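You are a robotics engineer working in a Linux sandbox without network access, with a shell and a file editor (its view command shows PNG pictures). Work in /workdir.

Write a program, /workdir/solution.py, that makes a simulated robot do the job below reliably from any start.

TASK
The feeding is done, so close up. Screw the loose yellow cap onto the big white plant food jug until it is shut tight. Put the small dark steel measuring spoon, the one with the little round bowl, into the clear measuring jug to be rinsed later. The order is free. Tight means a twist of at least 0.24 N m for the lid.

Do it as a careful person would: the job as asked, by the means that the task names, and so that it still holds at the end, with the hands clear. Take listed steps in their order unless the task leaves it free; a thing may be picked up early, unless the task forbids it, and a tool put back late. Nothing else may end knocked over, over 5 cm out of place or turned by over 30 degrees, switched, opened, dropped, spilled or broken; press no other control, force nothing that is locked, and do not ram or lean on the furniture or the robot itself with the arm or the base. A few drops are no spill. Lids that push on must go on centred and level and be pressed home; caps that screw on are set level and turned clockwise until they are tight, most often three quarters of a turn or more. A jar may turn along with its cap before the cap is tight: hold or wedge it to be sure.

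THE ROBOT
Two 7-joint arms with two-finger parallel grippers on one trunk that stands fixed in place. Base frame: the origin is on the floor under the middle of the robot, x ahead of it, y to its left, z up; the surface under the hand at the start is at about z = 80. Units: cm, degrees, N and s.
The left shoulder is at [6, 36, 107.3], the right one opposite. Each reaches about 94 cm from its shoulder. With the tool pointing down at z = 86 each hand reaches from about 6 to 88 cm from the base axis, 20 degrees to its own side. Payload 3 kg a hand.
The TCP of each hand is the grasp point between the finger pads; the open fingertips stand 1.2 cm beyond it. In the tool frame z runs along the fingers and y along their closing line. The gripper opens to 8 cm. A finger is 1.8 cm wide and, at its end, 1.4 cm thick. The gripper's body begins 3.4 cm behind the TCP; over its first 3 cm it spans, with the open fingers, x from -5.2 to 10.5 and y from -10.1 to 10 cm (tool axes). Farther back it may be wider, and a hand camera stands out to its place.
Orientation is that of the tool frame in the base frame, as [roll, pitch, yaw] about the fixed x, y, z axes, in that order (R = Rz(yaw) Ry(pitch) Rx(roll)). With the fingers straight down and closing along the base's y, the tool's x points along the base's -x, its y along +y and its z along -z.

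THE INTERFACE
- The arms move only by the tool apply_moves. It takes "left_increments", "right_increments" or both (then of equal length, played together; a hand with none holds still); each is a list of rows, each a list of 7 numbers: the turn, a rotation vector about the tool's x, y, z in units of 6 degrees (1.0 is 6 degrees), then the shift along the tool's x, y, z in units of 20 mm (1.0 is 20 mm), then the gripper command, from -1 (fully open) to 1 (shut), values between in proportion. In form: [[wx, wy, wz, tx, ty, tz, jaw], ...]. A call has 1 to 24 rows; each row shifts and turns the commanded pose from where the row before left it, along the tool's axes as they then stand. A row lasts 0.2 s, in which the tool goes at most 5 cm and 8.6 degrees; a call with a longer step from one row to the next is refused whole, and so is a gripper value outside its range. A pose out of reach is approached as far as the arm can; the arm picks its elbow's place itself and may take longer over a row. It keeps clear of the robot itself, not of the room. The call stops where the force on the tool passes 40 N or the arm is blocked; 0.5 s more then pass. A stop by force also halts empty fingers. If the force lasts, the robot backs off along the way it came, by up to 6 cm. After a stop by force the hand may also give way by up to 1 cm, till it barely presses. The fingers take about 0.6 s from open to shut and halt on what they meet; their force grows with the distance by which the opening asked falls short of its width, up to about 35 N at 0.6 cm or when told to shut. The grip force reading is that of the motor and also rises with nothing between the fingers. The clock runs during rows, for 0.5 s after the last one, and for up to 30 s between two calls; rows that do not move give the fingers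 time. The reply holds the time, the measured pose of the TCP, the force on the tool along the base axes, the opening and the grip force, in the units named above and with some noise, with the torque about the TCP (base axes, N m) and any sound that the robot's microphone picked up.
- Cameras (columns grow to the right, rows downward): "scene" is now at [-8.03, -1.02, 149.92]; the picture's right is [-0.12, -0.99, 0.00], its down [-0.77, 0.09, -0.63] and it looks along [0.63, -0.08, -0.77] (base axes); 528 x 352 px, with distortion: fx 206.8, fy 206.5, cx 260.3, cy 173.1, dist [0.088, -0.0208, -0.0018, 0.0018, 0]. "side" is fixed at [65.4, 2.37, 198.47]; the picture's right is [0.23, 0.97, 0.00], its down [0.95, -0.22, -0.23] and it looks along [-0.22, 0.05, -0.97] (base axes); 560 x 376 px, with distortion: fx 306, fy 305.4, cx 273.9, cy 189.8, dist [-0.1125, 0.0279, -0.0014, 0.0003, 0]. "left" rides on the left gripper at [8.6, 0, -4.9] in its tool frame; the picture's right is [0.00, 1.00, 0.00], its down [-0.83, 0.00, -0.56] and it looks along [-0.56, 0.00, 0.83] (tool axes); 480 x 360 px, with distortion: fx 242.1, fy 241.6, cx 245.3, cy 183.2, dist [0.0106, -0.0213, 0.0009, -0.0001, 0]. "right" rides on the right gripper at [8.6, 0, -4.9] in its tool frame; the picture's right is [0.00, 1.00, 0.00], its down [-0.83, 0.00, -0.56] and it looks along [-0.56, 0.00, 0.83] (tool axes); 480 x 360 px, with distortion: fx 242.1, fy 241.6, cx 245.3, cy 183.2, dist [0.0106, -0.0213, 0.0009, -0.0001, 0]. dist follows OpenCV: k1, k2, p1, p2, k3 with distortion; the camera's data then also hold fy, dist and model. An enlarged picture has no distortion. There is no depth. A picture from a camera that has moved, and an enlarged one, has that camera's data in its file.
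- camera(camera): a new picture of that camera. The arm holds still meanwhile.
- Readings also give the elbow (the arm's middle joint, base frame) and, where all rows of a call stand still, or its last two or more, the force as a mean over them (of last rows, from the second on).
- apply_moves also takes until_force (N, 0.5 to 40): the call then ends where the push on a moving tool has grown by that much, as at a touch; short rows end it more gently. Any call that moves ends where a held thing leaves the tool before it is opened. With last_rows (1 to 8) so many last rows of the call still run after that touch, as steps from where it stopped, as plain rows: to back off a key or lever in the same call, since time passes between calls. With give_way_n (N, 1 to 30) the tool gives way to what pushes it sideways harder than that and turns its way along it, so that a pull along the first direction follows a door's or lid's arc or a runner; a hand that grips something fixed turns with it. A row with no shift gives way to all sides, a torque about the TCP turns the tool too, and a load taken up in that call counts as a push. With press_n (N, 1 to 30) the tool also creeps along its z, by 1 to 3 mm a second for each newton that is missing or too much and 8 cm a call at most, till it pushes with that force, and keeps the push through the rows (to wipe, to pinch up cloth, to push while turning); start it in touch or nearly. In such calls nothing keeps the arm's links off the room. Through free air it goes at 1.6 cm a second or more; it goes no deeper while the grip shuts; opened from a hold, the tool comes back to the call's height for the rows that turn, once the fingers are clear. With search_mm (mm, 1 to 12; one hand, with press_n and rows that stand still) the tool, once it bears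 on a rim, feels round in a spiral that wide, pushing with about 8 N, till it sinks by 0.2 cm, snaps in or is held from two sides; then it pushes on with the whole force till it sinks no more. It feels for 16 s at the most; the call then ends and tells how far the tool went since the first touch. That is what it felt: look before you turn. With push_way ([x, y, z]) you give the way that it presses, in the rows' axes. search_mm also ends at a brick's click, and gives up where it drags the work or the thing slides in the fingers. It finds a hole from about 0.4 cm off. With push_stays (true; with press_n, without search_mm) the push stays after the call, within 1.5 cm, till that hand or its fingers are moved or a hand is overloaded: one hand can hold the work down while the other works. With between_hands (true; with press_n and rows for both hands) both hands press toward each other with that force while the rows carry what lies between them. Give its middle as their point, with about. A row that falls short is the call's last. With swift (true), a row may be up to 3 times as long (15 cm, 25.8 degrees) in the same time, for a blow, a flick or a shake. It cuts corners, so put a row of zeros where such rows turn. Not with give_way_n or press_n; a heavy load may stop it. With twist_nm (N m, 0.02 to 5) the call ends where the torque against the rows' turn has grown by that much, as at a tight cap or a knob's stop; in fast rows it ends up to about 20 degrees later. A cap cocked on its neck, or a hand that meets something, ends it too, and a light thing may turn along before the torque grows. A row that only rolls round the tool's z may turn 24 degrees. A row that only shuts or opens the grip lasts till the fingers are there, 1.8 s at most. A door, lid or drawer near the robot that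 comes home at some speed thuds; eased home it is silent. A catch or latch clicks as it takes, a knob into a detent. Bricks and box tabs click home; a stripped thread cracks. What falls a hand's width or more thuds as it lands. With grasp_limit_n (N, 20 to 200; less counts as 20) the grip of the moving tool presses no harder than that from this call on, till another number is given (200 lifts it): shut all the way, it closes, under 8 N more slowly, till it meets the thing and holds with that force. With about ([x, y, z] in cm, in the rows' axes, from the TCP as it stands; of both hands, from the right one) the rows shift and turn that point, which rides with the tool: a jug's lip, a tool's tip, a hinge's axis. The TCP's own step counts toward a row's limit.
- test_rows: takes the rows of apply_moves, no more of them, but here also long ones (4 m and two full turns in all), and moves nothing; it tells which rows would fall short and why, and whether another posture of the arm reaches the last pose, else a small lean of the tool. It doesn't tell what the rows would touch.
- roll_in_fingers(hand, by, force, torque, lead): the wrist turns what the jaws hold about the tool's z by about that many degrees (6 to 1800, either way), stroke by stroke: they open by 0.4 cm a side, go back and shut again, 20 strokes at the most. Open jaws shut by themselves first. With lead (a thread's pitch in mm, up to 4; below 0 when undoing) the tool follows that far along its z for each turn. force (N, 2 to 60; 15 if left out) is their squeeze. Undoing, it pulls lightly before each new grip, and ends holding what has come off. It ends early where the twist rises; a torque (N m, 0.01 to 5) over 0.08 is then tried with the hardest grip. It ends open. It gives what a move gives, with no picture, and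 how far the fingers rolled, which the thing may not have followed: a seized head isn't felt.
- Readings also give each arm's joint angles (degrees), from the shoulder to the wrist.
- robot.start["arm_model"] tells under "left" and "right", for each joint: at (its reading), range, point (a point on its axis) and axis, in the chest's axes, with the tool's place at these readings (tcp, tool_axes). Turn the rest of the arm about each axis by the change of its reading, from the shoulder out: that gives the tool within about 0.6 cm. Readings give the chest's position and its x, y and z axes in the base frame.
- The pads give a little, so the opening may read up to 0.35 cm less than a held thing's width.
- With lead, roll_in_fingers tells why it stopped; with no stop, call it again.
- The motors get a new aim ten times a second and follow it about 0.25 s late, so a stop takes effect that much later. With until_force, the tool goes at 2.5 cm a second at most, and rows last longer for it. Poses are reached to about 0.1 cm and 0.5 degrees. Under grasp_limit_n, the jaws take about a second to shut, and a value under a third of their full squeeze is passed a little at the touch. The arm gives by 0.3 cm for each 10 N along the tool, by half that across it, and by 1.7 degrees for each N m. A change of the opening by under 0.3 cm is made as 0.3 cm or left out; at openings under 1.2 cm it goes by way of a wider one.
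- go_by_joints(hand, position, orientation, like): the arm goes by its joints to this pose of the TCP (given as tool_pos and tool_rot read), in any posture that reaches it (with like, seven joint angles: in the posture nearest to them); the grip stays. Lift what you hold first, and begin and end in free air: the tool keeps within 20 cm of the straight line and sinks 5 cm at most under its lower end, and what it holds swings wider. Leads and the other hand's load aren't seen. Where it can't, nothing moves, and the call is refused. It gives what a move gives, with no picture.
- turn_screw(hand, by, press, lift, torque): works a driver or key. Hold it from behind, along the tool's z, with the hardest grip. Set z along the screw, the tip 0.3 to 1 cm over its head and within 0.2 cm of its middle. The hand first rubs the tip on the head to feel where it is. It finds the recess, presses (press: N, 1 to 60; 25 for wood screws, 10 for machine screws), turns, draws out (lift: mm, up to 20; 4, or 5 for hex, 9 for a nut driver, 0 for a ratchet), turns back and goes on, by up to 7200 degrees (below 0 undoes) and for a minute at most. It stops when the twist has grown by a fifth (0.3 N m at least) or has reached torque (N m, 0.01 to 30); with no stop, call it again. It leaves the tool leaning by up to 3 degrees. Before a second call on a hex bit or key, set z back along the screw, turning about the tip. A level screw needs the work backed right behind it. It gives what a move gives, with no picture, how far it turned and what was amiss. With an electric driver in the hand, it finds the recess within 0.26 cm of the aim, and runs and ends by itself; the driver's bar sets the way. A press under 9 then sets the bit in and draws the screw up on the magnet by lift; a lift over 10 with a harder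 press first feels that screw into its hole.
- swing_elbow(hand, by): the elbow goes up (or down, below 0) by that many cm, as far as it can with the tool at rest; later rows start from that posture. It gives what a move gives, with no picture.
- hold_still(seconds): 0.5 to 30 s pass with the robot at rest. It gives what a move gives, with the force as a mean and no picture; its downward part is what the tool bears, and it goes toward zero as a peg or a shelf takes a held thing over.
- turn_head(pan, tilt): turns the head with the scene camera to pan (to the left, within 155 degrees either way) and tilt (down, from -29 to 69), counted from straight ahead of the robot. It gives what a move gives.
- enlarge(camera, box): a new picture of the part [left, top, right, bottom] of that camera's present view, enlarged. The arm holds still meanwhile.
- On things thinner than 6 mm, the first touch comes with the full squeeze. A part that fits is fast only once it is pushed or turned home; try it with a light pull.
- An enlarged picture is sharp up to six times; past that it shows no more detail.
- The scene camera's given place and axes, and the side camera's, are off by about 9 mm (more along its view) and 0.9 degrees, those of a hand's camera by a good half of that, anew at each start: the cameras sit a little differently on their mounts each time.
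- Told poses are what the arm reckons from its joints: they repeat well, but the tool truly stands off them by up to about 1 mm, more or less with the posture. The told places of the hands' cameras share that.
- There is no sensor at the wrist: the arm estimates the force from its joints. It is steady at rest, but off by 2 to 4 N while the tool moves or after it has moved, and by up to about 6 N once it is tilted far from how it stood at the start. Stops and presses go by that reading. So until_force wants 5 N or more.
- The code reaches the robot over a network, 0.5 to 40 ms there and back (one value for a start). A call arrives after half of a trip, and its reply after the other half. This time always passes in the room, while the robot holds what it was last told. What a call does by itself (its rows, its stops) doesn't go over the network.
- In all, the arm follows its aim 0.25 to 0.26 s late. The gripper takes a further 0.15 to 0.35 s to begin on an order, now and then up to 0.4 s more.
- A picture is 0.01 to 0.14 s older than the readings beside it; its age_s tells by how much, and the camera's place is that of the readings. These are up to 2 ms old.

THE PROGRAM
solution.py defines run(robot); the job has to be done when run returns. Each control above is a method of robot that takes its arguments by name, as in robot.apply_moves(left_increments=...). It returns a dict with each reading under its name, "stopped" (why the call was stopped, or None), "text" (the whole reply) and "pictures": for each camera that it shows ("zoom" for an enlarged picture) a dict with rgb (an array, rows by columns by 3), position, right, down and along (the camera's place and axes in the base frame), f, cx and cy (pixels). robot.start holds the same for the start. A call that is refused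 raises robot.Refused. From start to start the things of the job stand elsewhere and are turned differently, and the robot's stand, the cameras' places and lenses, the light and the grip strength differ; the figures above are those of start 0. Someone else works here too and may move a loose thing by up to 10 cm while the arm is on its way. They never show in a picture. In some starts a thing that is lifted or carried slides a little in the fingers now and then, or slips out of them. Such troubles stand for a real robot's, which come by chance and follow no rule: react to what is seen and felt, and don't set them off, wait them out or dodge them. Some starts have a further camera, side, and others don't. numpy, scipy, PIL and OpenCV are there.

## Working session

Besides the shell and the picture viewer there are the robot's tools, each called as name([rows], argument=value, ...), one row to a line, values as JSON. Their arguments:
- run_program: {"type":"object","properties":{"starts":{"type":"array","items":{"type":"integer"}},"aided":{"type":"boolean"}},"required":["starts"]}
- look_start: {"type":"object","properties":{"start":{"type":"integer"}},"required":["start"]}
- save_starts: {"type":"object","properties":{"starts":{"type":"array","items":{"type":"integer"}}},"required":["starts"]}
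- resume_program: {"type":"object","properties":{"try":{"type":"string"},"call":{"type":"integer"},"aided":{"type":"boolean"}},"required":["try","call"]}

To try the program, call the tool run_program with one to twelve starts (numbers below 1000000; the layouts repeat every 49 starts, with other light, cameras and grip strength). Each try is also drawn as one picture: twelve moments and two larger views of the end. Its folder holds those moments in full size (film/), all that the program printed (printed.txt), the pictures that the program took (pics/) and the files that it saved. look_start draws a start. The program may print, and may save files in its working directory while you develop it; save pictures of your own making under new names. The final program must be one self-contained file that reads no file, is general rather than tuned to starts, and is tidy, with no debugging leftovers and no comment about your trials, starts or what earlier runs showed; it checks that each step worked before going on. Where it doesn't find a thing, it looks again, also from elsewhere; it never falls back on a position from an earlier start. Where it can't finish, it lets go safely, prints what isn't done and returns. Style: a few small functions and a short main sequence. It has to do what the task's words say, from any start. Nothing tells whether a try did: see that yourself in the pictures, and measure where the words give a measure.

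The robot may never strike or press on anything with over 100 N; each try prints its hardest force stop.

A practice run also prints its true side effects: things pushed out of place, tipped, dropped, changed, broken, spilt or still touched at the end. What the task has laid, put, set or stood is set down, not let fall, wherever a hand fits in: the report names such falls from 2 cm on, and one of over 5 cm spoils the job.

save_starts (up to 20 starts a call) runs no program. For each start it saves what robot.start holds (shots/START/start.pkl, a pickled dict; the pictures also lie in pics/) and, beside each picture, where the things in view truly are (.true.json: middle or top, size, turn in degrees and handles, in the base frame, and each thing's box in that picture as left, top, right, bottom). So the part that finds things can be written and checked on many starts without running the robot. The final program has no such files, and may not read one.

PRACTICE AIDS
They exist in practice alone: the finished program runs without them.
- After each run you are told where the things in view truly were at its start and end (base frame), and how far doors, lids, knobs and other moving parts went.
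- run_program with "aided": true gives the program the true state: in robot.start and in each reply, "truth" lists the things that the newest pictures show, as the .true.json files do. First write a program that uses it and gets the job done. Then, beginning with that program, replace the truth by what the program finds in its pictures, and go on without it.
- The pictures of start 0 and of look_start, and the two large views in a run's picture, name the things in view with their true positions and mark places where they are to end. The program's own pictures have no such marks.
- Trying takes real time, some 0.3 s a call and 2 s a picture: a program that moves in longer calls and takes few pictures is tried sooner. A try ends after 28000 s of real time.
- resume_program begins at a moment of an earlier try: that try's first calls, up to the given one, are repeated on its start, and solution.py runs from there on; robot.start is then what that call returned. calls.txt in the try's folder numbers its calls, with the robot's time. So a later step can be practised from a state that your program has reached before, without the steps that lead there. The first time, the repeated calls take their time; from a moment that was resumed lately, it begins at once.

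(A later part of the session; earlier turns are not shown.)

```bash
cd /workdir && for s in 4 8 6; do echo == $s; grep -vE "find|camera|enlarge|turn_head" runs/016_start$s/notes.txt | cut -c1-200 | head -60; done
```

```text
== 4
    TRUTH plant food jug [46.6, -20.9, 93.4] yaw -10.0 tilt 0
    TRUTH measuring spoon [76.0, -14.4, 80.4] yaw -25.0 tilt 10
    TRUTH measuring jug [57.1, 1.5, 87.3] yaw -90.0 tilt 1
1 go_by_joints go<travel<park<lookouts t=4.0 left [35.96, 50.02, 134.96] [179.9, -20.1, -179.8] w=8.0 F=[-1.5, -0.4, -0.9] T=[0.1, -0.25, -0.04]  
2 go_by_joints go<travel<park<lookouts t=5.5 right [36.0, -50.09, 134.99] [179.7, -19.8, -179.9] w=8.0 F=[1.0, -0.9, 0.9] T=[0.11, 0.01, -0.03]  
6 go_by_joints go<travel<hand_views<inspect t=10.1 right [47.22, -18.58, 119.95] [180.0, -26.1, -157.0] w=8.0 F=[0.0, 0.8, 0.2] T=[-0.06, -0.06, 0.0]  
    TRUTH lid [40.0, -10.0, 81.1] yaw -90.0 tilt 0
8 go_by_joints go<travel<park<travel t=12.4 right [35.98, -50.01, 135.0] [179.8, -20.2, -180.0] w=8.0 F=[-0.4, -1.8, 0.3] T=[0.17, -0.16, -0.17]  
9 go_by_joints go<travel<hand_views<inspect t=14.6 left [51.53, 6.72, 120.0] [179.8, -10.1, 147.4] w=8.0 F=[-1.8, -1.2, -0.1] T=[0.12, -0.2, -0.02]  
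11 go_by_joints go<travel<park<travel t=16.6 left [35.88, 50.01, 135.04] [-180.0, -19.6, 179.8] w=8.0 F=[-1.3, -0.7, 0.1] T=[0.11, -0.24, -0.08]  
12 go_by_joints go<travel<hand_views<inspect t=18.8 right [68.24, -18.55, 119.96] [-179.8, -10.1, -164.5] w=8.0 F=[-0.7, -2.0, 0.8] T=[0.14, -0.19, -0.08]  
    choose ('left', Posture(position=array([ 71.89, -12.52,  81.45]), heading=np.float64(335.5), lean=10, swing=25)) 1.19
14 go_by_joints go<travel<park<travel t=21.7 right [36.12, -49.93, 135.03] [179.8, -20.0, -179.9] w=8.0 F=[-0.3, -1.1, 1.0] T=[0.08, -0.2, -0.14]  
15 go_by_joints go<travel<pick_up_spoon<rinse_spoon t=24.4 left [69.44, -10.82, 106.01] [179.9, 9.9, 155.5] w=8.0 F=[-1.2, -0.4, 0.3] T=[-0.02, 0.0, 0.06]  
16 apply_moves slide<move t=26.5 left [71.96, -12.51, 90.58] [-179.8, 10.0, 155.4] w=8.0 F=[-0.9, -0.8, -0.1] T=[0.13, -0.03, 0.11]  
    move left [-1.2   0.7   2.48 -0.64 -2.21  0.67  0.37]
18 apply_moves grip<pick_up_spoon<rinse_spoon t=28.2 left [71.97, -12.5, 90.44] [-179.9, 10.0, 155.4] w=4.0 F=[-0.8, -0.3, -0.1] T=[0.06, -0.03, 0.17]  
19 apply_moves slide<move t=29.7 left [72.6, -12.74, 83.91] [-179.9, 10.0, 155.4] w=4.0 F=[-1.5, -0.3, 0.0] T=[0.05, -0.09, 0.1]  
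    move left [-1.94  0.76  4.19 -0.29 -4.4   0.79  1.56]
20 apply_moves slide<touch t=32.5 left [72.52, -12.87, 81.36] [-179.9, 10.0, 154.9] w=4.0 F=[-1.2, -0.2, 1.6] T=[0.07, -0.11, 0.15] stopped in row 11 (left hand): the force on the tool changed by as m
    touch 81.36
21 apply_moves slide<move t=33.2 left [72.61, -12.75, 81.46] [-179.9, 10.0, 155.4] w=4.0 F=[-2.8, -1.2, -0.3] T=[0.06, -0.43, 0.12]  
    move left [-2.15  1.    4.76 -0.52 -5.16  0.91  1.71]
22 apply_moves grip<pick_up_spoon<rinse_spoon t=34.6 left [72.61, -12.75, 81.48] [-179.9, 10.0, 155.4] w=1.86 F=[-2.7, -1.3, -0.2] T=[0.06, -0.42, 0.13]  
    width 1.86
24 apply_moves slide<move t=37.2 left [72.54, -12.87, 90.53] [179.7, 9.8, 154.9] w=1.86 F=[-2.3, -0.7, -0.3] T=[0.01, -0.06, -0.02]  
    TRUTH measuring spoon [75.9, -14.5, 89.5] yaw -26.0 tilt 10
    move left [-0.49  0.72  1.73 -1.03 -1.91  1.06  0.31]
26 apply_moves slide<move t=39.1 left [70.1, -11.1, 105.93] [-179.8, 10.1, 155.0] w=1.86 F=[-1.8, -0.5, -0.4] T=[0.06, -0.15, 0.02]  
    TRUTH measuring spoon [73.5, -12.7, 104.9] yaw -26.0 tilt 10
    move left [ 1.82 -1.16 -3.94  0.84  3.35 -1.35 -1.01]
27 go_by_joints go<travel<hand_views<inspect t=41.3 left [51.39, 6.79, 119.98] [-179.9, -10.0, 147.4] w=1.86 F=[-0.9, -1.1, -0.6] T=[0.21, -0.21, -0.02]  
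    TRUTH measuring spoon [54.1, 5.1, 117.7] yaw -34.0 tilt 10
    choose ('left', Posture(position=array([55.88,  5.42, 99.5 ]), heading=np.float64(-65.13932379000039), lean=-48, swing=0.0)) 3.80
29 go_by_joints go<travel<put_spoon_in_beaker<rinse_spoon t=43.4 left [55.89, 5.43, 107.52] [180.0, -58.3, 115.0] w=1.86 F=[-0.8, -1.8, -2.5] T=[0.5, -0.07, 0.12]  
    TRUTH measuring spoon [56.0, 5.1, 103.6] yaw -67.0 tilt 58
32 apply_moves slide<move t=44.9 left [55.84, 5.42, 100.46] [-179.8, -57.9, 114.8] w=1.86 F=[-1.2, -1.5, -1.4] T=[0.27, -0.13, 0.08]  
    TRUTH measuring spoon [56.0, 5.0, 96.6] yaw -67.0 tilt 58
    move left [-2.59  0.44  4.45 -0.36 -2.07  0.94  1.42]
33 apply_moves slide<put_spoon_in_beaker t=47.4 left [55.89, 5.37, 95.58] [-180.0, -47.8, 114.6] w=1.86 F=[-0.2, -1.1, -2.1] T=[0.48, -0.08, -0.01]  
    TRUTH measuring spoon [56.3, 4.3, 91.8] yaw -67.0 tilt 48
37 apply_moves grip<put_spoon_in_beaker<rinse_spoon t=48.9 left [55.9, 5.32, 95.49] [180.0, -47.9, 114.6] w=2.96 F=[-0.7, -0.8, -1.9] T=[0.45, -0.11, 0.0]  
    TRUTH measuring spoon [56.4, 4.7, 85.1] yaw -69.0 tilt 46
38 apply_moves slide<move t=50.8 left [55.91, 5.47, 107.54] [180.0, -47.8, 114.6] w=2.96 F=[-1.0, -1.7, -2.5] T=[0.38, -0.16, -0.12]  
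    move left [-4.88  0.22  7.86 -0.   -3.41  0.81  1.95]
39 apply_moves grip<put_spoon_in_beaker<rinse_spoon t=52.8 left [55.9, 5.47, 107.55] [179.9, -47.8, 114.6] w=8.0 F=[-0.7, -1.4, -2.4] T=[0.35, -0.15, -0.09]  
40 go_by_joints go<travel<hand_views<rinse_spoon t=54.1 left [56.94, 3.12, 119.95] [179.9, -26.0, 147.4] w=8.0 F=[-2.2, -1.7, -1.8] T=[0.3, -0.21, -0.19]  
42 go_by_joints go<travel<park<rinse_spoon t=56.7 left [35.97, 50.0, 135.01] [-179.7, -19.9, 179.7] w=8.0 F=[-0.6, -0.5, -0.2] T=[0.18, -0.07, -0.08]  
48 go_by_joints go<travel<hand_views<inspect t=61.5 right [47.27, -18.68, 119.96] [-179.9, -26.0, -157.1] w=8.0 F=[1.7, 0.4, 1.4] T=[-0.08, 0.03, -0.06]  
50 go_by_joints go<travel<hand_views<inspect t=62.7 right [39.43, -10.19, 119.99] [-179.8, -26.0, -142.1] w=8.0 F=[0.7, -0.8, 1.7] T=[0.08, -0.02, 0.02]  
    choose ('right', Posture(position=array([ 39.71, -10.01,  81.6 ]), heading=np.float64(-42.33976989767858), lean=18, swing=-25)) 1.04
    TROUBLE there is no free way for the right arm
52 apply_moves grip<attempt t=64.5 left [35.98, 50.04, 135.0] [-179.7, -20.0, 179.7] w=8.0 F=[-1.5, 0.4, -1.0] T=[-0.02, -0.18, -0.02]  
53 apply_moves grip<attempt t=65.4 right [39.47, -10.21, 120.01] [180.0, -26.0, -142.2] w=8.0 F=[0.8, -1.3, 1.1] T=[0.11, 0.04, 0.03]  
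54 go_by_joints go<travel<park<lookouts t=67.8 right [35.99, -50.11, 134.99] [-179.9, -19.9, 179.9] w=8.0 F=[-0.3, 0.2, 1.4] T=[0.0, -0.18, -0.04]  
58 go_by_joints go<travel<hand_views<inspect t=71.7 right [47.17, -18.6, 119.98] [-179.9, -26.2, -157.3] w=8.0 F=[-2.1, 0.5, 2.2] T=[-0.02, -0.31, 0.07]  
60 go_by_joints go<travel<hand_views<inspect t=73.0 right [39.38, -10.11, 119.96] [-179.8, -26.0, -142.0] w=8.0 F=[0.0, -0.3, 1.5] T=[0.05, -0.19, -0.05]  
    choose ('right', Posture(position=array([ 39.73, -10.01,  81.6 ]), heading=np.float64(-42.36352879638186), lean=18, swing=-25)) 1.04
    TROUBLE there is no free way for the right arm
62 apply_moves grip<attempt t=74.8 left [35.98, 50.02, 135.0] [-179.7, -20.0, 179.7] w=8.0 F=[-1.4, -0.6, -1.2] T=[0.11, -0.27, -0.05]  
== 8
    TRUTH plant food jug [50.1, -25.9, 93.4] yaw -174.0 tilt 0
    TRUTH measuring spoon [81.0, -19.4, 80.4] yaw -25.0 tilt 10
    TRUTH measuring jug [62.1, -3.5, 87.3] yaw -90.0 tilt 1
1 go_by_joints go<travel<park<lookouts t=4.0 left [35.99, 50.04, 134.96] [-179.9, -20.1, 179.8] w=8.01 F=[1.6, -2.2, -0.1] T=[0.22, 0.04, -0.06]  
2 go_by_joints go<travel<park<lookouts t=5.3 right [35.99, -49.99, 135.02] [179.8, -20.0, -179.9] w=8.01 F=[1.7, -0.7, -1.0] T=[0.26, 0.23, -0.04]  
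6 go_by_joints go<travel<hand_views<inspect t=9.8 right [52.3, -25.05, 119.93] [180.0, -26.1, -166.7] w=8.01 F=[1.7, -1.6, -1.3] T=[0.35, 0.06, -0.28]  
    TRUTH lid [45.0, -15.0, 81.1] yaw -90.0 tilt 0
8 go_by_joints go<travel<hand_views<inspect t=11.2 right [57.85, -5.81, 119.97] [179.9, -10.1, -149.7] w=8.01 F=[1.2, -1.8, -1.6] T=[0.33, 0.23, -0.13]  
10 go_by_joints go<travel<hand_views<inspect t=12.7 right [61.38, -25.97, 120.03] [179.8, 4.9, -169.8] w=8.01 F=[1.9, 0.0, -1.9] T=[0.05, 0.05, -0.18]  
    choose ('right', Posture(position=array([ 77.43, -17.92,  81.45]), heading=np.float64(335.25), lean=10, swing=0)) 0.84
12 go_by_joints go<travel<pick_up_spoon<rinse_spoon t=14.6 right [77.42, -17.91, 106.01] [-179.9, 9.9, 155.3] w=8.01 F=[1.8, -0.7, 1.2] T=[0.24, 0.21, -0.07]  
13 apply_moves slide<move t=16.8 right [77.47, -17.91, 90.5] [180.0, 10.0, 155.3] w=8.01 F=[2.5, -0.3, 0.3] T=[0.08, -0.07, -0.07]  
    move right [ 0.49  0.1  -0.55 -0.2   0.51  0.12 -0.32]
15 apply_moves grip<pick_up_spoon<rinse_spoon t=18.4 right [77.47, -17.93, 90.43] [180.0, 10.0, 155.3] w=3.99 F=[2.3, -0.4, -0.4] T=[0.06, -0.11, -0.02]  
16 apply_moves slide<move t=19.7 right [78.02, -18.12, 83.98] [-180.0, 10.2, 154.4] w=3.99 F=[2.7, 0.4, -0.7] T=[-0.11, 0.24, -0.06]  
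    move right [ 0.81 -0.01 -0.94  0.02  0.93 -0.09 -0.35]
17 apply_moves slide<touch t=22.4 right [77.99, -18.12, 81.48] [-180.0, 10.1, 154.4] w=3.99 F=[1.8, -1.8, 0.2] T=[0.2, 0.07, 0.02] stopped in row 11 (right hand): the force on the tool changed by as m
    touch 81.48
18 apply_moves slide<move t=23.1 right [77.96, -18.15, 81.58] [-180.0, 10.1, 154.4] w=3.99 F=[1.8, -1.4, -0.1] T=[0.07, 0.1, -0.01]  
    move right [ 0.8  -0.01 -0.97  0.14  0.96 -0.21 -0.34]
19 apply_moves grip<pick_up_spoon<rinse_spoon t=24.6 right [77.95, -18.15, 81.58] [-180.0, 10.1, 154.4] w=1.95 F=[1.8, -1.3, -0.1] T=[0.07, 0.1, -0.02]  
    width 1.95
21 apply_moves slide<move t=27.2 right [78.0, -18.13, 90.7] [-179.8, 9.6, 154.4] w=1.95 F=[0.9, -1.2, -0.1] T=[0.08, 0.06, -0.07]  
    TRUTH measuring spoon [81.0, -19.4, 89.5] yaw -24.0 tilt 10
    move right [ 0.75  0.2  -1.06 -0.5   1.07  0.66 -0.62]
23 apply_moves slide<move t=29.0 right [78.04, -18.21, 105.91] [179.7, 9.5, 154.4] w=1.95 F=[2.9, 0.4, -1.7] T=[-0.01, 0.35, -0.05]  
    TRUTH measuring spoon [81.1, -19.4, 104.7] yaw -24.0 tilt 9
    move right [ 0.77 -0.07 -1.25  0.31  1.09 -0.29 -0.7 ]
24 go_by_joints go<travel<hand_views<inspect t=30.7 right [56.79, -5.55, 120.0] [-180.0, -9.9, -148.9] w=1.95 F=[3.0, -0.3, 0.3] T=[0.26, 0.07, -0.4]  
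    TRUTH measuring spoon [59.1, -4.0, 117.8] yaw 32.0 tilt 10
    choose ('right', Posture(position=array([60.37, -0.74, 99.5 ]), heading=np.float64(-39.962042310610265), lean=-48, swing=0.0)) 3.80
26 go_by_joints go<travel<put_spoon_in_beaker<rinse_spoon t=33.0 right [60.39, -0.77, 107.51] [-179.8, -58.1, 139.9] w=1.95 F=[-0.3, 0.2, -0.9] T=[-0.01, 0.14, -0.08]  
    TRUTH measuring spoon [60.5, -0.8, 103.8] yaw -38.0 tilt 58
29 apply_moves slide<move t=34.5 right [60.32, -0.72, 100.48] [180.0, -58.0, 140.1] w=1.95 F=[1.3, -0.4, -0.6] T=[0.07, 0.21, -0.11]  
    TRUTH measuring spoon [60.5, -0.8, 96.8] yaw -38.0 tilt 58
    move right [-1.21 -0.01  1.84  0.09 -0.98 -0.43  0.4 ]
30 apply_moves slide<put_spoon_in_beaker t=37.0 right [60.42, -0.71, 95.51] [179.6, -47.8, 140.5] w=1.95 F=[0.9, -1.4, -0.3] T=[0.07, 0.28, -0.21]  
    TRUTH measuring spoon [61.1, -1.2, 92.0] yaw -38.0 tilt 48
34 apply_moves grip<put_spoon_in_beaker<rinse_spoon t=38.5 right [60.41, -0.71, 95.5] [179.6, -47.8, 140.5] w=3.03 F=[0.9, -1.3, 0.0] T=[0.04, 0.26, -0.2]  
    TRUTH measuring spoon [61.0, -0.7, 85.1] yaw -42.0 tilt 45
35 apply_moves slide<move t=40.4 right [60.4, -0.79, 107.55] [180.0, -48.1, 140.1] w=3.03 F=[0.6, -0.7, -1.5] T=[0.14, 0.12, -0.12]  
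    move right [ 1.34  0.22 -2.02 -0.41  0.82  0.73 -0.46]
36 apply_moves grip<put_spoon_in_beaker<rinse_spoon t=41.9 right [60.38, -0.79, 107.52] [-179.9, -48.1, 139.7] w=7.95 F=[1.0, -0.4, -1.9] T=[0.13, 0.2, -0.08]  
37 go_by_joints go<travel<hand_views<rinse_spoon t=43.9 right [54.37, -7.08, 120.04] [180.0, -10.0, -149.2] w=7.95 F=[1.0, 1.4, 0.0] T=[0.02, -0.05, -0.18]  
39 go_by_joints go<travel<park<rinse_spoon t=46.1 right [35.93, -49.98, 135.03] [179.7, -20.0, -179.7] w=7.95 F=[1.1, 0.3, 0.0] T=[0.1, 0.03, -0.09]  
45 go_by_joints go<travel<hand_views<inspect t=49.8 right [52.28, -24.99, 119.99] [179.9, -26.0, -166.7] w=7.95 F=[1.8, 0.3, -1.4] T=[0.06, 0.15, -0.06]  
47 go_by_joints go<travel<hand_views<inspect t=51.0 right [45.39, -15.91, 119.97] [-179.7, -25.9, -153.0] w=7.95 F=[2.3, -1.9, -0.8] T=[0.4, 0.09, -0.14]  
    choose ('right', Posture(position=array([ 44.98, -15.2 ,  81.6 ]), heading=np.float64(-51.90639723539922), lean=18, swing=-25)) 1.17
    TROUBLE there is no free way for the right arm
49 apply_moves grip<attempt t=52.7 left [35.98, 49.99, 134.95] [-180.0, -20.1, 179.8] w=8.01 F=[0.8, -1.3, 0.5] T=[0.15, 0.06, -0.08]  
50 apply_moves grip<attempt t=53.6 right [45.4, -15.87, 119.99] [-179.8, -25.9, -153.0] w=7.95 F=[1.4, -0.8, 0.0] T=[0.33, -0.02, -0.12]  
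51 go_by_joints go<travel<park<lookouts t=55.7 right [35.96, -50.03, 135.05] [180.0, -20.1, 179.9] w=7.95 F=[0.8, 0.9, 0.3] T=[-0.1, 0.07, -0.06]  
55 go_by_joints go<travel<hand_views<inspect t=60.1 right [52.23, -25.21, 120.09] [-180.0, -26.0, -166.9] w=7.95 F=[1.7, 1.3, -0.5] T=[-0.01, 0.03, -0.05]  
57 go_by_joints go<travel<hand_views<inspect t=61.3 right [45.41, -15.86, 120.06] [180.0, -26.0, -152.9] w=7.95 F=[1.2, 0.5, 0.6] T=[0.02, -0.04, -0.02]  
    choose ('right', Posture(position=array([ 45.13, -14.84,  81.6 ]), heading=np.float64(-91.59593612822422), lean=10, swing=-25)) 1.24
59 apply_moves slide<move t=63.7 right [45.43, -15.85, 123.95] [179.8, -25.9, -152.9] w=7.95 F=[0.5, 0.3, 0.9] T=[0.01, -0.16, -0.07]  
    move right [-13.37  -0.13  12.9    0.08   0.51  -0.14  -0.47]
60 go_by_joints go<travel<pick_up_cap<close_jug t=68.5 right [45.15, -14.78, 123.97] [-179.9, 10.0, 88.4] w=7.95 F=[2.8, -1.5, -0.2] T=[0.22, -0.01, -0.04]  
61 apply_moves slide<move t=72.6 right [45.25, -14.9, 88.48] [-179.9, 10.1, 88.3] w=7.95 F=[4.0, -1.5, 0.6] T=[0.21, 0.22, -0.24]  
    move right [  3.7   15.29  -3.21  -2.12  18.86   8.11 -13.15]
== 6
    TRUTH plant food jug [30.5, -6.3, 93.4] yaw -68.0 tilt 0
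    TRUTH measuring spoon [76.0, 5.6, 80.4] yaw -25.0 tilt 10
    TRUTH measuring jug [57.1, 21.5, 87.3] yaw -90.0 tilt 1
1 go_by_joints go<travel<park<lookouts t=3.0 left [35.98, 50.05, 134.98] [-179.9, -19.7, -180.0] w=8.01 F=[0.8, -1.3, -1.3] T=[0.19, 0.15, 0.08]  
2 go_by_joints go<travel<park<lookouts t=5.7 right [35.97, -50.0, 135.0] [-180.0, -20.2, -179.9] w=8.01 F=[-1.0, -2.1, -0.7] T=[0.24, 0.1, -0.14]  
6 go_by_joints go<travel<hand_views<inspect t=11.6 right [31.0, -4.59, 119.96] [179.9, -26.1, -128.5] w=8.01 F=[-1.9, -3.6, 0.9] T=[0.33, -0.06, 0.09]  
    TRUTH lid [40.0, 10.0, 81.1] yaw -90.0 tilt 0
8 go_by_joints go<travel<park<travel t=14.5 right [35.97, -50.03, 134.98] [-179.9, -19.9, -180.0] w=8.01 F=[-1.3, -0.6, -0.1] T=[0.31, 0.18, 0.11]  
9 go_by_joints go<travel<hand_views<inspect t=16.2 left [57.84, 22.27, 119.97] [-180.0, -26.0, 165.5] w=8.01 F=[-1.2, 0.9, -0.9] T=[-0.06, 0.03, 0.12]  
11 go_by_joints go<travel<hand_views<inspect t=18.0 left [56.6, 13.66, 120.0] [-179.9, 5.0, 156.2] w=8.01 F=[-0.4, -0.3, -3.3] T=[0.04, -0.02, -0.02]  
    choose ('left', Posture(position=array([71.9 ,  7.09, 81.45]), heading=np.float64(335.0), lean=10, swing=0)) 1.00
13 go_by_joints go<travel<pick_up_spoon<rinse_spoon t=19.7 left [71.91, 7.04, 105.99] [179.9, 9.9, 154.9] w=8.01 F=[-0.3, -1.1, -0.8] T=[-0.08, 0.05, 0.03]  
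14 apply_moves slide<move t=21.8 left [71.87, 7.09, 90.51] [179.9, 10.0, 155.0] w=8.01 F=[0.1, -1.5, -0.5] T=[-0.01, 0.0, -0.01]  
    move left [-0.3  -0.04  0.35  0.04 -0.43  0.1   0.29]
16 apply_moves grip<pick_up_spoon<rinse_spoon t=23.5 left [71.87, 7.09, 90.43] [179.9, 10.0, 155.0] w=4.0 F=[-0.4, -0.7, -0.6] T=[-0.05, -0.1, 0.06]  
17 apply_moves slide<move t=24.8 left [72.48, 7.21, 84.03] [-179.6, 10.1, 154.5] w=4.0 F=[-1.3, -0.8, -1.3] T=[-0.01, -0.19, 0.07]  
    move left [-0.89 -0.04  0.9   0.01 -0.31  0.03 -0.09]
18 apply_moves slide<touch t=27.7 left [72.5, 7.19, 81.28] [179.9, 9.8, 155.0] w=4.0 F=[-1.0, -0.9, -1.0] T=[0.06, -0.17, 0.13] stopped in row 11 (left hand): the force on the tool changed by as much 
    touch 81.28
19 apply_moves slide<move t=28.5 left [72.51, 7.2, 81.39] [179.7, 10.3, 154.4] w=4.0 F=[0.4, -0.8, -2.7] T=[-0.02, 0.0, 0.06]  
    move left [-0.29  0.04  0.4   0.19 -1.02 -0.54  0.54]
20 apply_moves grip<pick_up_spoon<rinse_spoon t=29.6 left [72.5, 7.2, 81.39] [179.7, 10.3, 154.4] w=1.88 F=[0.3, -1.0, -2.5] T=[-0.02, 0.0, 0.07]  
    width 1.88
22 apply_moves slide<move t=32.2 left [72.44, 7.18, 90.42] [179.9, 9.9, 154.4] w=1.88 F=[-1.0, -1.0, -3.0] T=[-0.05, -0.15, -0.05]  
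    TRUTH measuring spoon [75.9, 5.6, 89.4] yaw -24.0 tilt 10
    move left [-0.69  0.01  0.82 -0.03 -0.87  0.21  0.35]
24 apply_moves slide<move t=33.9 left [72.52, 7.26, 106.13] [-179.6, 10.0, 154.5] w=1.88 F=[-0.7, -0.7, -3.3] T=[0.0, -0.11, -0.08]  
    TRUTH measuring spoon [76.0, 5.7, 105.2] yaw -24.0 tilt 10
    move left [-1.52  0.01  1.65 -0.23 -0.43  0.11  0.21]
25 go_by_joints go<travel<hand_views<inspect t=36.0 left [57.77, 22.5, 119.95] [-179.9, -26.1, 165.2] w=1.88 F=[1.1, -1.1, -2.5] T=[0.11, 0.14, 0.05]  
    TRUTH measuring spoon [60.1, 22.0, 116.9] yaw -13.0 tilt 26
    choose ('left', Posture(position=array([55.01, 24.32, 99.5 ]), heading=np.float64(-39.766837159929366), lean=-48, swing=0.0)) 3.80
27 go_by_joints go<travel<put_spoon_in_beaker<rinse_spoon t=37.3 left [55.01, 24.32, 107.45] [-179.9, -58.2, 140.1] w=1.88 F=[0.0, -0.4, -2.0] T=[0.3, 0.35, -0.03]  
    TRUTH measuring spoon [55.4, 24.1, 103.6] yaw -37.0 tilt 59
30 apply_moves slide<move t=38.7 left [55.06, 24.31, 100.56] [179.4, -57.9, 140.7] w=1.88 F=[1.6, 1.5, -0.4] T=[0.04, 0.3, 0.25]  
    TRUTH measuring spoon [55.5, 24.1, 96.7] yaw -36.0 tilt 58
    move left [ 0.68 -0.11 -0.71  0.09  0.06 -0.18 -0.01]
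31 apply_moves slide<put_spoon_in_beaker t=41.4 left [55.03, 24.33, 95.53] [-179.6, -48.0, 140.0] w=1.88 F=[-0.4, 0.3, -0.5] T=[0.25, 0.15, 0.12]  
    TRUTH measuring spoon [56.0, 23.7, 91.8] yaw -38.0 tilt 48
35 apply_moves grip<put_spoon_in_beaker<rinse_spoon t=42.6 left [55.04, 24.33, 95.54] [-179.6, -48.0, 140.0] w=2.97 F=[-0.2, 0.4, -0.2] T=[0.22, 0.16, 0.17]  
    TRUTH measuring spoon [56.0, 24.1, 85.1] yaw -43.0 tilt 47
36 apply_moves slide<move t=44.4 left [54.94, 24.32, 107.4] [179.8, -48.0, 140.4] w=2.97 F=[2.5, -0.8, -3.2] T=[0.34, 0.44, 0.18]  
    move left [-0.18 -0.13  0.37  0.32 -0.07 -0.21  0.26]
37 apply_moves grip<put_spoon_in_beaker<rinse_spoon t=46.1 left [54.92, 24.31, 107.43] [179.8, -48.0, 140.4] w=7.95 F=[1.4, -0.8, -2.2] T=[0.3, 0.27, 0.04]  
38 go_by_joints go<travel<hand_views<rinse_spoon t=47.3 left [56.94, 22.69, 119.97] [-179.9, -26.1, 165.3] w=7.95 F=[0.0, 0.1, -2.8] T=[0.2, 0.1, 0.14]  
40 go_by_joints go<travel<park<rinse_spoon t=49.8 left [36.12, 49.91, 135.04] [-180.0, -20.2, -179.9] w=7.95 F=[-0.4, 1.1, -3.2] T=[-0.13, 0.19, 0.15]  
46 go_by_joints go<travel<hand_views<inspect t=54.5 right [30.87, -4.52, 119.94] [-179.8, -26.1, -128.4] w=8.01 F=[-3.1, -2.9, 0.0] T=[0.37, -0.19, -0.13]  
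48 go_by_joints go<travel<park<travel t=57.3 right [35.98, -50.03, 135.03] [180.0, -20.0, -179.9] w=8.01 F=[-1.2, -1.0, 0.7] T=[0.34, 0.22, -0.07]  
49 go_by_joints go<travel<hand_views<inspect t=60.4 left [38.64, 10.35, 120.0] [-179.8, -26.1, 141.9] w=7.95 F=[0.9, -0.1, -2.5] T=[0.12, 0.19, -0.06]  
    choose ('left', Posture(position=array([39.4 ,  9.99, 81.6 ]), heading=np.float64(-97.89991524490577), lean=0, swing=25)) 3.88
51 apply_moves slide<move t=61.7 left [38.63, 10.38, 124.03] [179.8, -26.1, 142.1] w=7.95 F=[-0.2, -0.2, -3.0] T=[0.18, 0.16, -0.04]  
    move left [-3.06 -0.03  2.95 -0.02  0.05  0.05 -0.22]
52 go_by_joints go<travel<pick_up_cap<close_jug t=66.7 left [39.41, 10.04, 124.0] [179.9, -0.2, 81.9] w=7.95 F=[-1.3, 0.5, -3.3] T=[-0.09, -0.1, 0.02]  
53 apply_moves slide<move t=71.0 left [39.3, 9.82, 88.59] [-179.9, 0.1, 82.0] w=7.95 F=[-0.4, 0.2, -2.9] T=[-0.17, -0.04, 0.01]  
    move left [ -7.95 -19.8   12.44   2.44  34.25  -8.19 -24.22]
55 apply_moves slide<move t=72.2 left [39.83, 10.15, 84.57] [-179.8, 0.2, 82.4] w=7.95 F=[-1.4, 0.8, -0.9] T=[-0.15, -0.17, 0.05]  
    move left [-39.02 -37.79  51.4    1.73  75.91  -5.94 -53.69]
56 apply_moves slide<touch t=73.1 left [39.88, 10.11, 84.53] [-179.9, 0.4, 82.5] w=7.95 F=[-0.6, -0.3, -1.0] T=[0.03, 0.01, 0.14] stopped in row 2 (left hand): the arm was blocked (forearm on somethin
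    TROUBLE the hand met something above the cap
57 apply_moves grip<attempt t=74.0 left [39.9, 10.1, 84.53] [-180.0, 0.5, 82.6] w=7.95 F=[-0.5, -0.5, -1.0] T=[0.05, 0.0, 0.15]  
```

```bash
cd /workdir && for s in 1 2 5; do echo == $s; grep -vE "camera|enlarge|turn_head" runs/016_start$s/notes.txt | sed -n '/pick_up_cap/,$p' | cut -c1-230 | head -70; done; cat runs/016_start7/printed.txt | tail -20
```

```text
== 1
52 go_by_joints go<travel<pick_up_cap<close_jug t=61.5 right [39.86, 4.5, 105.95] [-179.7, -0.1, -130.0] w=7.99 F=[0.6, 0.9, 0.1] T=[0.05, -0.04, 0.07]  
53 apply_moves slide<move t=63.8 right [39.94, 4.56, 88.69] [179.9, 0.2, -130.1] w=7.99 F=[-0.3, 0.8, -0.4] T=[-0.1, -0.05, 0.0]  
    move right [ 0.68 -0.06 -0.6  -0.08  0.5  -0.06 -0.29]
    find cap [40.01  4.98  0.  ] 0.58 ERR [ 0.01 -0.02] yaw -90.0
55 apply_moves slide<move t=65.0 right [40.02, 4.98, 84.54] [179.9, 0.1, -130.1] w=7.99 F=[-0.3, 0.4, 0.0] T=[-0.12, -0.02, 0.06]  
    move right [ 0.29  0.13 -0.3   0.01  0.4  -0.23 -0.28]
56 apply_moves slide<touch t=67.5 right [39.99, 4.99, 81.66] [-179.9, -0.1, -129.7] w=7.99 F=[1.0, 0.0, 0.0] T=[0.02, 0.17, 0.03]  
57 apply_moves grip<pick_up_cap<close_jug t=69.3 right [39.99, 4.99, 81.66] [-179.9, -0.1, -129.7] w=4.75 F=[1.1, 0.0, 0.0] T=[0.04, 0.16, 0.03]  
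    width 4.75
59 apply_moves slide<move t=71.2 right [39.99, 4.95, 88.6] [179.8, -0.2, -130.1] w=4.75 F=[0.3, 1.3, -2.0] T=[-0.19, 0.08, -0.1]  
    TRUTH lid [40.0, 5.0, 88.1] yaw -90.0 tilt 0
    move right [-0.3   0.08  0.3  -0.2   0.2   0.33 -0.08]
    choose ('right', Posture(position=array([ 30.08, -24.81, 112.8 ]), heading=np.float64(24.914612628987243), lean=0, swing=0.0)) 4.30
60 apply_moves slide<move t=73.0 right [40.0, 4.99, 105.96] [179.9, -0.3, -130.1] w=4.75 F=[0.7, 0.6, -1.5] T=[-0.05, 0.21, -0.02]  
    TRUTH lid [40.0, 5.0, 105.4] yaw -90.0 tilt 0
    move right [-1.52  0.08  1.52 -0.13  0.2   0.05 -0.2 ]
61 go_by_joints go<travel<set_cap_on_neck<close_jug t=74.5 right [34.62, -22.73, 114.86] [179.9, -22.0, -155.0] w=4.75 F=[1.1, 2.2, -0.4] T=[-0.12, 0.22, -0.04]  
    TRUTH lid [34.4, -22.8, 114.3] yaw -113.0 tilt 22
    find neck [ 30.17 -25.01   0.  ] 0.53 ERR [ 0.07 -0.01] yaw -112.0
63 apply_moves slide<move t=76.0 right [30.16, -24.99, 110.22] [-179.8, 0.1, -155.1] w=4.75 F=[-0.1, 1.7, -1.0] T=[-0.2, 0.02, 0.13]  
    TRUTH lid [30.2, -25.0, 109.7] yaw -115.0 tilt 0
    move right [-0.34  0.09  0.51  0.16  0.2  -0.24 -0.22]
65 apply_moves slide<touch t=78.2 right [30.21, -24.94, 108.45] [-179.8, 0.0, -155.0] w=4.75 F=[-1.8, -0.2, -0.6] T=[0.06, -0.12, 0.06] stopped in row 8 (right hand): the force on the tool changed by as much as was asked; the comm
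    TRUTH lid [30.2, -24.9, 107.9] yaw -115.0 tilt 0
    seat 108.45
67 apply_moves slide<move t=79.3 right [30.07, -24.87, 112.82] [179.9, -0.3, -155.1] w=4.75 F=[-0.5, 0.3, -0.2] T=[-0.06, -0.06, -0.03]  
    TRUTH lid [30.1, -24.9, 112.3] yaw -115.0 tilt 0
    move right [-0.91  0.13  0.61 -0.17  0.6   0.24 -0.69]
    TROUBLE the cap did not go onto the neck
68 apply_moves grip<attempt t=80.2 left [36.01, 49.99, 135.01] [180.0, -19.9, 179.8] w=7.99 F=[-0.9, -1.8, 0.2] T=[0.2, -0.1, -0.1]  
69 go_by_joints go<travel<park<lookouts t=82.6 right [36.02, -50.02, 134.98] [179.8, -20.1, -179.6] w=4.75 F=[0.9, 0.7, -0.5] T=[-0.01, 0.17, -0.09]  
    TRUTH lid [35.8, -50.0, 134.5] yaw -138.0 tilt 20
    find jug [ 29.69 -22.4   68.  ] 0.47 ERR [-0.41  2.6 ] yaw -112.0
73 go_by_joints go<travel<hand_views<inspect t=86.4 right [31.89, -21.07, 120.02] [179.9, -26.0, -150.1] w=4.75 F=[1.3, 0.9, -0.1] T=[-0.11, 0.04, -0.02]  
    TRUTH lid [31.7, -21.2, 119.5] yaw -107.0 tilt 26
    find neck [ 30.08 -24.83   0.  ] 0.59 ERR [-0.02  0.17] yaw -112.0
    choose ('right', Posture(position=array([ 30.08, -24.83, 112.8 ]), heading=np.float64(24.875596413488232), lean=0, swing=0.0)) 4.30
75 go_by_joints go<travel<set_cap_on_neck<close_jug t=87.5 right [34.63, -22.73, 114.82] [-179.8, -22.1, -155.2] w=4.75 F=[0.9, 0.1, 0.1] T=[-0.05, -0.01, -0.09]  
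    TRUTH lid [34.4, -22.8, 114.3] yaw -113.0 tilt 22
    find neck [ 30.15 -25.     0.  ] 0.52 ERR [0.05 0.  ] yaw -112.0
77 apply_moves slide<move t=89.0 right [30.19, -25.01, 110.23] [179.8, 0.3, -155.0] w=4.75 F=[0.1, 1.3, -1.4] T=[-0.11, 0.11, -0.03]  
    TRUTH lid [30.2, -25.0, 109.7] yaw -115.0 tilt 0
    move right [-0.47 -0.1   0.21  0.25  0.4  -0.45 -0.6 ]
79 apply_moves slide<touch t=92.2 right [30.17, -25.0, 106.89] [179.9, 0.3, -155.0] w=4.75 F=[-0.9, 1.0, -1.2] T=[-0.15, -0.08, 0.12] stopped in row 13 (right hand): the force on the tool changed by as much as was asked; the comma
    TRUTH lid [30.1, -25.0, 106.3] yaw -115.0 tilt 0
    seat 106.89
81 apply_moves grip<set_cap_on_neck<close_jug t=93.5 right [30.18, -25.0, 106.9] [179.7, -0.1, -155.0] w=6.53 F=[0.0, 1.1, -1.8] T=[-0.07, 0.0, 0.09]  
82 apply_moves slide<move t=94.2 right [30.12, -24.98, 106.82] [-179.6, 0.1, -155.5] w=6.53 F=[0.4, 0.2, -0.9] T=[0.08, 0.07, 0.15]  
    move right [-0.67 -0.09  0.91  0.1   0.4  -0.1   0.1 ]
83 roll_in_fingers tighten_cap<close_jug<attempt t=122.5 right [30.12, -24.94, 106.44] [-179.9, -0.2, 167.8] w=7.13 F=[0.1, 1.0, -1.2] T=[-0.09, -0.04, -0.05] the twist at the wrist rose to the torque asked for 
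    TRUTH plant food jug [30.1, -24.9, 93.4] yaw -116.0 tilt 0
    TRUTH lid [30.1, -24.9, 106.1] yaw -26.0 tilt 0
    roll ['fingers rolled: 256.0', 'strokes: 4', 'stopped: the twist at the wrist rose to the torque asked for'] Posture(position=array([ 30.12, -24.94, 106.44]), heading=np.float64(-12.199650934504032), lean=np.float64(-0.2000006
84 apply_moves grip<tighten_cap<close_jug t=123.7 right [30.12, -24.94, 106.44] [-179.9, -0.2, 167.8] w=7.99 F=[0.1, 1.0, -1.2] T=[-0.1, -0.05, -0.03]  
85 apply_moves slide<move t=125.0 right [30.05, -24.97, 113.48] [180.0, -0.2, 167.7] w=7.99 F=[0.2, 1.0, -0.6] T=[-0.1, 0.0, -0.24]  
    move right [-13.23  -0.88   9.7   -0.25   8.08   0.88  -8.91]
87 go_by_joints go<travel<park t=127.3 right [36.0, -50.0, 134.99] [179.9, -19.8, -179.9] w=7.99 F=[1.6, 1.3, -0.5] T=[-0.25, 0.1, 0.02]  
== 2
52 go_by_joints go<travel<pick_up_cap<close_jug t=63.4 right [44.77, 9.96, 106.01] [-179.7, 0.0, -130.2] w=7.99 F=[-1.0, 0.7, 0.8] T=[-0.23, 0.03, -0.31]  
53 apply_moves slide<move t=65.7 right [44.76, 9.96, 88.6] [179.8, -0.1, -130.2] w=7.99 F=[-1.0, 0.1, 1.9] T=[-0.13, -0.02, -0.1]  
    move right [-2.99  0.13  3.09 -0.24 -1.48  0.31  0.89]
    find cap [45.01  9.9   0.  ] 0.57 ERR [ 0.01 -0.1 ] yaw -90.0
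55 apply_moves slide<move t=66.9 right [44.97, 9.89, 84.67] [179.7, -0.1, -130.2] w=7.99 F=[-0.3, 0.2, 0.5] T=[-0.17, 0.12, -0.07]  
    move right [-1.21 -0.03  1.19 -0.11 -0.48  0.24  0.27]
56 apply_moves slide<touch t=69.6 right [45.03, 9.91, 81.51] [-179.9, 0.2, -130.2] w=7.99 F=[0.9, 0.4, 1.2] T=[-0.19, 0.1, -0.08]  
57 apply_moves grip<pick_up_cap<close_jug t=71.6 right [45.03, 9.92, 81.51] [-179.9, 0.2, -130.2] w=4.75 F=[1.0, 0.1, 1.2] T=[-0.18, 0.11, -0.09]  
    width 4.75
59 apply_moves slide<move t=73.8 right [44.96, 9.89, 88.71] [-179.9, 0.2, -130.2] w=4.75 F=[-0.5, 0.4, 0.1] T=[-0.21, 0.04, -0.12]  
    TRUTH lid [45.0, 10.0, 88.3] yaw -90.0 tilt 0
    move right [-1.41 -0.18  1.49  0.21 -1.08 -0.22  0.88]
    choose ('right', Posture(position=array([ 51.07, -26.74, 112.8 ]), heading=np.float64(11.570549734739007), lean=0, swing=0.0)) 4.30
60 apply_moves slide<move t=75.5 right [45.02, 9.94, 105.93] [-179.9, 0.2, -130.2] w=4.75 F=[0.0, 0.4, 0.5] T=[-0.14, 0.1, -0.04]  
    TRUTH lid [45.0, 10.0, 105.5] yaw -90.0 tilt 0
    move right [-2.61  0.17  2.86 -0.13 -0.69 -0.03  0.45]
61 go_by_joints go<travel<set_cap_on_neck<close_jug t=77.5 right [55.99, -25.74, 114.79] [-179.9, -22.2, -168.5] w=4.75 F=[0.5, 1.6, 0.0] T=[-0.25, 0.11, -0.07]  
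    TRUTH lid [55.8, -25.8, 114.4] yaw -126.0 tilt 22
    find neck [ 51.29 -26.72   0.  ] 0.42 ERR [-0.01 -0.02] yaw 113.0
63 apply_moves slide<move t=78.8 right [51.27, -26.72, 110.27] [179.9, 0.4, -168.4] w=4.75 F=[-0.6, 0.1, 1.3] T=[-0.07, -0.03, -0.06]  
    TRUTH lid [51.3, -26.7, 109.9] yaw -128.0 tilt 0
    move right [-0.57 -0.22  0.53  0.45  0.21 -0.53 -0.18]
65 apply_moves slide<touch t=82.2 right [51.28, -26.74, 106.77] [179.9, -0.2, -168.4] w=4.75 F=[-1.0, 1.0, 0.7] T=[-0.25, -0.12, -0.02] stopped in row 14 (right hand): the force on the tool changed by as much as was asked; the com
    TRUTH lid [51.3, -26.7, 106.3] yaw -128.0 tilt 0
    seat 106.77
67 apply_moves grip<set_cap_on_neck<close_jug t=83.3 right [51.28, -26.74, 106.77] [179.9, -0.3, -168.4] w=6.54 F=[-1.3, 0.8, 1.0] T=[-0.22, -0.08, -0.03]  
68 apply_moves slide<move t=84.0 right [51.28, -26.64, 106.76] [-180.0, 0.3, -168.4] w=6.54 F=[-1.4, 1.8, 0.5] T=[-0.32, -0.08, -0.02]  
    move right [-0.58 -0.06  0.73  0.27  0.11 -0.4   0.02]
69 roll_in_fingers tighten_cap<close_jug<attempt t=110.9 right [51.31, -26.71, 106.51] [-179.9, 0.2, 155.5] w=7.15 F=[-1.5, 1.5, 0.8] T=[-0.25, -0.22, -0.16] the twist at the wrist rose to the torque asked for 
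    TRUTH plant food jug [51.3, -26.7, 93.4] yaw 111.0 tilt 0
    TRUTH lid [51.3, -26.7, 106.1] yaw -39.0 tilt 0
    roll ['fingers rolled: 231.0', 'strokes: 4', 'stopped: the twist at the wrist rose to the torque asked for'] Posture(position=array([ 51.31, -26.71, 106.51]), heading=np.float64(-24.500349065495964), lean=np.float64(0.20000060
70 apply_moves grip<tighten_cap<close_jug t=112.2 right [51.31, -26.71, 106.51] [-179.9, 0.2, 155.5] w=7.99 F=[-1.5, 1.5, 0.8] T=[-0.28, -0.21, -0.17]  
71 apply_moves slide<move t=113.5 right [51.32, -26.7, 113.54] [-179.9, 0.2, 155.5] w=7.99 F=[-2.0, 0.9, 1.6] T=[-0.16, -0.04, -0.07]  
    move right [-6.32  0.06  5.83 -0.16  1.74  0.17 -1.35]
73 go_by_joints go<travel<park t=115.7 right [35.97, -50.03, 134.99] [179.8, -20.0, 179.8] w=7.99 F=[-0.6, 1.5, 1.6] T=[-0.23, -0.14, 0.0]  
== 5
51 go_by_joints go<travel<pick_up_cap<close_jug t=65.7 left [39.47, 10.02, 106.0] [-179.9, 0.0, 82.2] w=7.96 F=[-0.2, -2.2, -1.6] T=[0.24, -0.16, 0.27]  
52 apply_moves slide<move t=68.1 left [39.47, 9.97, 88.65] [-179.9, 0.0, 82.3] w=7.96 F=[0.2, -0.4, -0.9] T=[0.04, -0.08, 0.29]  
    move left [-1.16  0.01  1.1  -0.18  0.1   0.26  0.1 ]
    find cap [39.86 10.07  0.  ] 0.47 ERR [-0.14  0.07] yaw -90.0
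54 apply_moves slide<move t=69.3 left [39.89, 10.09, 84.58] [179.6, -0.1, 81.8] w=7.96 F=[-0.8, -0.5, -1.0] T=[0.05, -0.18, 0.19]  
    move left [-1.17  0.02  1.05  0.16 -1.11 -0.39  0.55]
55 apply_moves slide<touch t=71.8 left [39.85, 10.13, 81.56] [-179.9, -0.1, 82.3] w=7.96 F=[-0.3, 1.2, -0.3] T=[-0.1, -0.21, 0.14]  
56 apply_moves grip<pick_up_cap<close_jug t=73.9 left [39.85, 10.12, 81.57] [-179.9, -0.1, 82.3] w=4.72 F=[-0.3, 1.0, -0.3] T=[-0.08, -0.19, 0.15]  
    width 4.72
58 apply_moves slide<move t=76.1 left [39.85, 10.01, 88.67] [-179.8, -0.1, 82.3] w=4.72 F=[-0.1, -1.4, -1.1] T=[-0.03, -0.2, -0.14]  
    TRUTH lid [39.9, 9.9, 88.2] yaw -90.0 tilt 0
    move left [-1.94 -0.01  2.02 -0.23 -0.    0.43  0.14]
    choose ('left', Posture(position=array([ 39.46,  -8.2 , 112.8 ]), heading=np.float64(-52.85538601478348), lean=0, swing=0.0)) 4.30
59 apply_moves slide<move t=77.8 left [39.86, 10.17, 105.95] [-179.9, 0.0, 82.3] w=4.72 F=[1.5, -1.0, -1.0] T=[0.1, -0.08, 0.09]  
    TRUTH lid [39.9, 10.1, 105.5] yaw -90.0 tilt 0
    move left [-2.5  -0.18  2.19  0.16  1.1  -0.04 -1.07]
60 go_by_joints go<travel<set_cap_on_neck<close_jug t=80.6 left [42.48, -12.21, 114.76] [179.9, -21.9, 127.4] w=4.72 F=[0.3, 0.2, -1.9] T=[-0.01, -0.06, 0.14]  
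    TRUTH lid [42.4, -12.2, 114.3] yaw -45.0 tilt 22
    find neck [39.49 -8.23  0.  ] 0.47 ERR [-0.11 -0.03] yaw -147.0
62 apply_moves slide<move t=82.0 left [39.48, -8.15, 110.35] [-179.7, 0.2, 126.9] w=4.72 F=[0.7, 0.8, -0.6] T=[-0.04, -0.01, 0.24]  
    TRUTH lid [39.5, -8.2, 109.9] yaw -46.0 tilt 1
    move left [-3.24 -0.23  3.1   0.28  0.4  -0.15 -0.59]
64 apply_moves slide<touch t=85.3 left [39.54, -8.11, 106.8] [180.0, -0.4, 126.9] w=4.72 F=[0.1, -0.5, -0.3] T=[-0.09, -0.24, 0.19] stopped in row 13 (left hand): the force on the tool changed by as much as was asked; the commande
    TRUTH lid [39.6, -8.2, 106.3] yaw -46.0 tilt 0
    seat 106.80
66 apply_moves grip<set_cap_on_neck<close_jug t=86.7 left [39.55, -8.15, 106.81] [180.0, -0.4, 127.4] w=6.52 F=[-1.0, 0.5, 0.1] T=[-0.17, -0.16, 0.1]  
67 apply_moves slide<move t=87.5 left [39.54, -8.29, 106.84] [179.9, 0.4, 126.8] w=6.52 F=[-1.0, -0.2, -0.7] T=[0.11, -0.08, 0.09]  
    move left [-3.65 -0.13  3.71  0.15 -0.2  -0.43 -0.18]
68 roll_in_fingers tighten_cap<close_jug<attempt t=114.8 left [39.52, -8.22, 106.57] [-180.0, 0.4, 85.2] w=7.12 F=[-0.4, -2.3, 0.0] T=[0.3, -0.09, 0.12] the twist at the wrist rose to the torque asked for 
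    TRUTH plant food jug [39.5, -8.3, 93.4] yaw -149.0 tilt 0
    TRUTH lid [39.5, -8.3, 106.0] yaw 43.0 tilt 0
    roll ['fingers rolled: 260.0', 'strokes: 4', 'stopped: the twist at the wrist rose to the torque asked for'] Posture(position=array([ 39.52,  -8.22, 106.57]), heading=np.float64(-94.80000000000001), lean=np.float64(0.400000000
69 apply_moves grip<tighten_cap<close_jug t=116.2 left [39.52, -8.22, 106.57] [-180.0, 0.4, 85.2] w=8.0 F=[-0.4, -2.4, 0.1] T=[0.33, -0.1, 0.12]  
70 apply_moves slide<move t=117.5 left [39.5, -8.19, 113.55] [-180.0, 0.4, 85.2] w=8.0 F=[-0.9, -0.8, 0.0] T=[0.07, -0.31, -0.01]  
    move left [-12.06  -0.14  12.04   0.13   0.32   0.    -0.23]
72 go_by_joints go<travel<park t=120.2 left [36.01, 50.01, 134.99] [179.9, -19.8, -179.9] w=8.0 F=[0.9, -0.7, -0.5] T=[0.17, 0.08, -0.01]  
, in travel
    arm.go(ends[1])
    ~~~~~~^^^^^^^^^
  File "solution.py", line 361, in go
    if self.call('go_by_joints', hand=self.name, position=posture.position.tolist(), orientation=angles.tolist(),
       ~~~~~~~~~^^^^^^^^^^^^^^^^^^^^^^^^^^^^^^^^^^^^^^^^^^^^^^^^^^^^^^^^^^^^^^^^^^^^^^^^^^^^^^^^^^^^^^^^^^^^^^^^^
                 like=self.solve(posture).tolist()):
                 ^^^^^^^^^^^^^^^^^^^^^^^^^^^^^^^^^^
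  File "solution.py", line 323, in call
    self.reply = getattr(self.robot, control)(**arguments)
                 ~~~~~~~~~~~~~~~~~~~~~~~~~~~~^^^^^^^^^^^^^
  File "solution.py", line 708, in call
    r = getattr(self._robot, name)(**k)
           ~~~~~~~~~~~~^^
Refused: it found no way there; nothing moved
```

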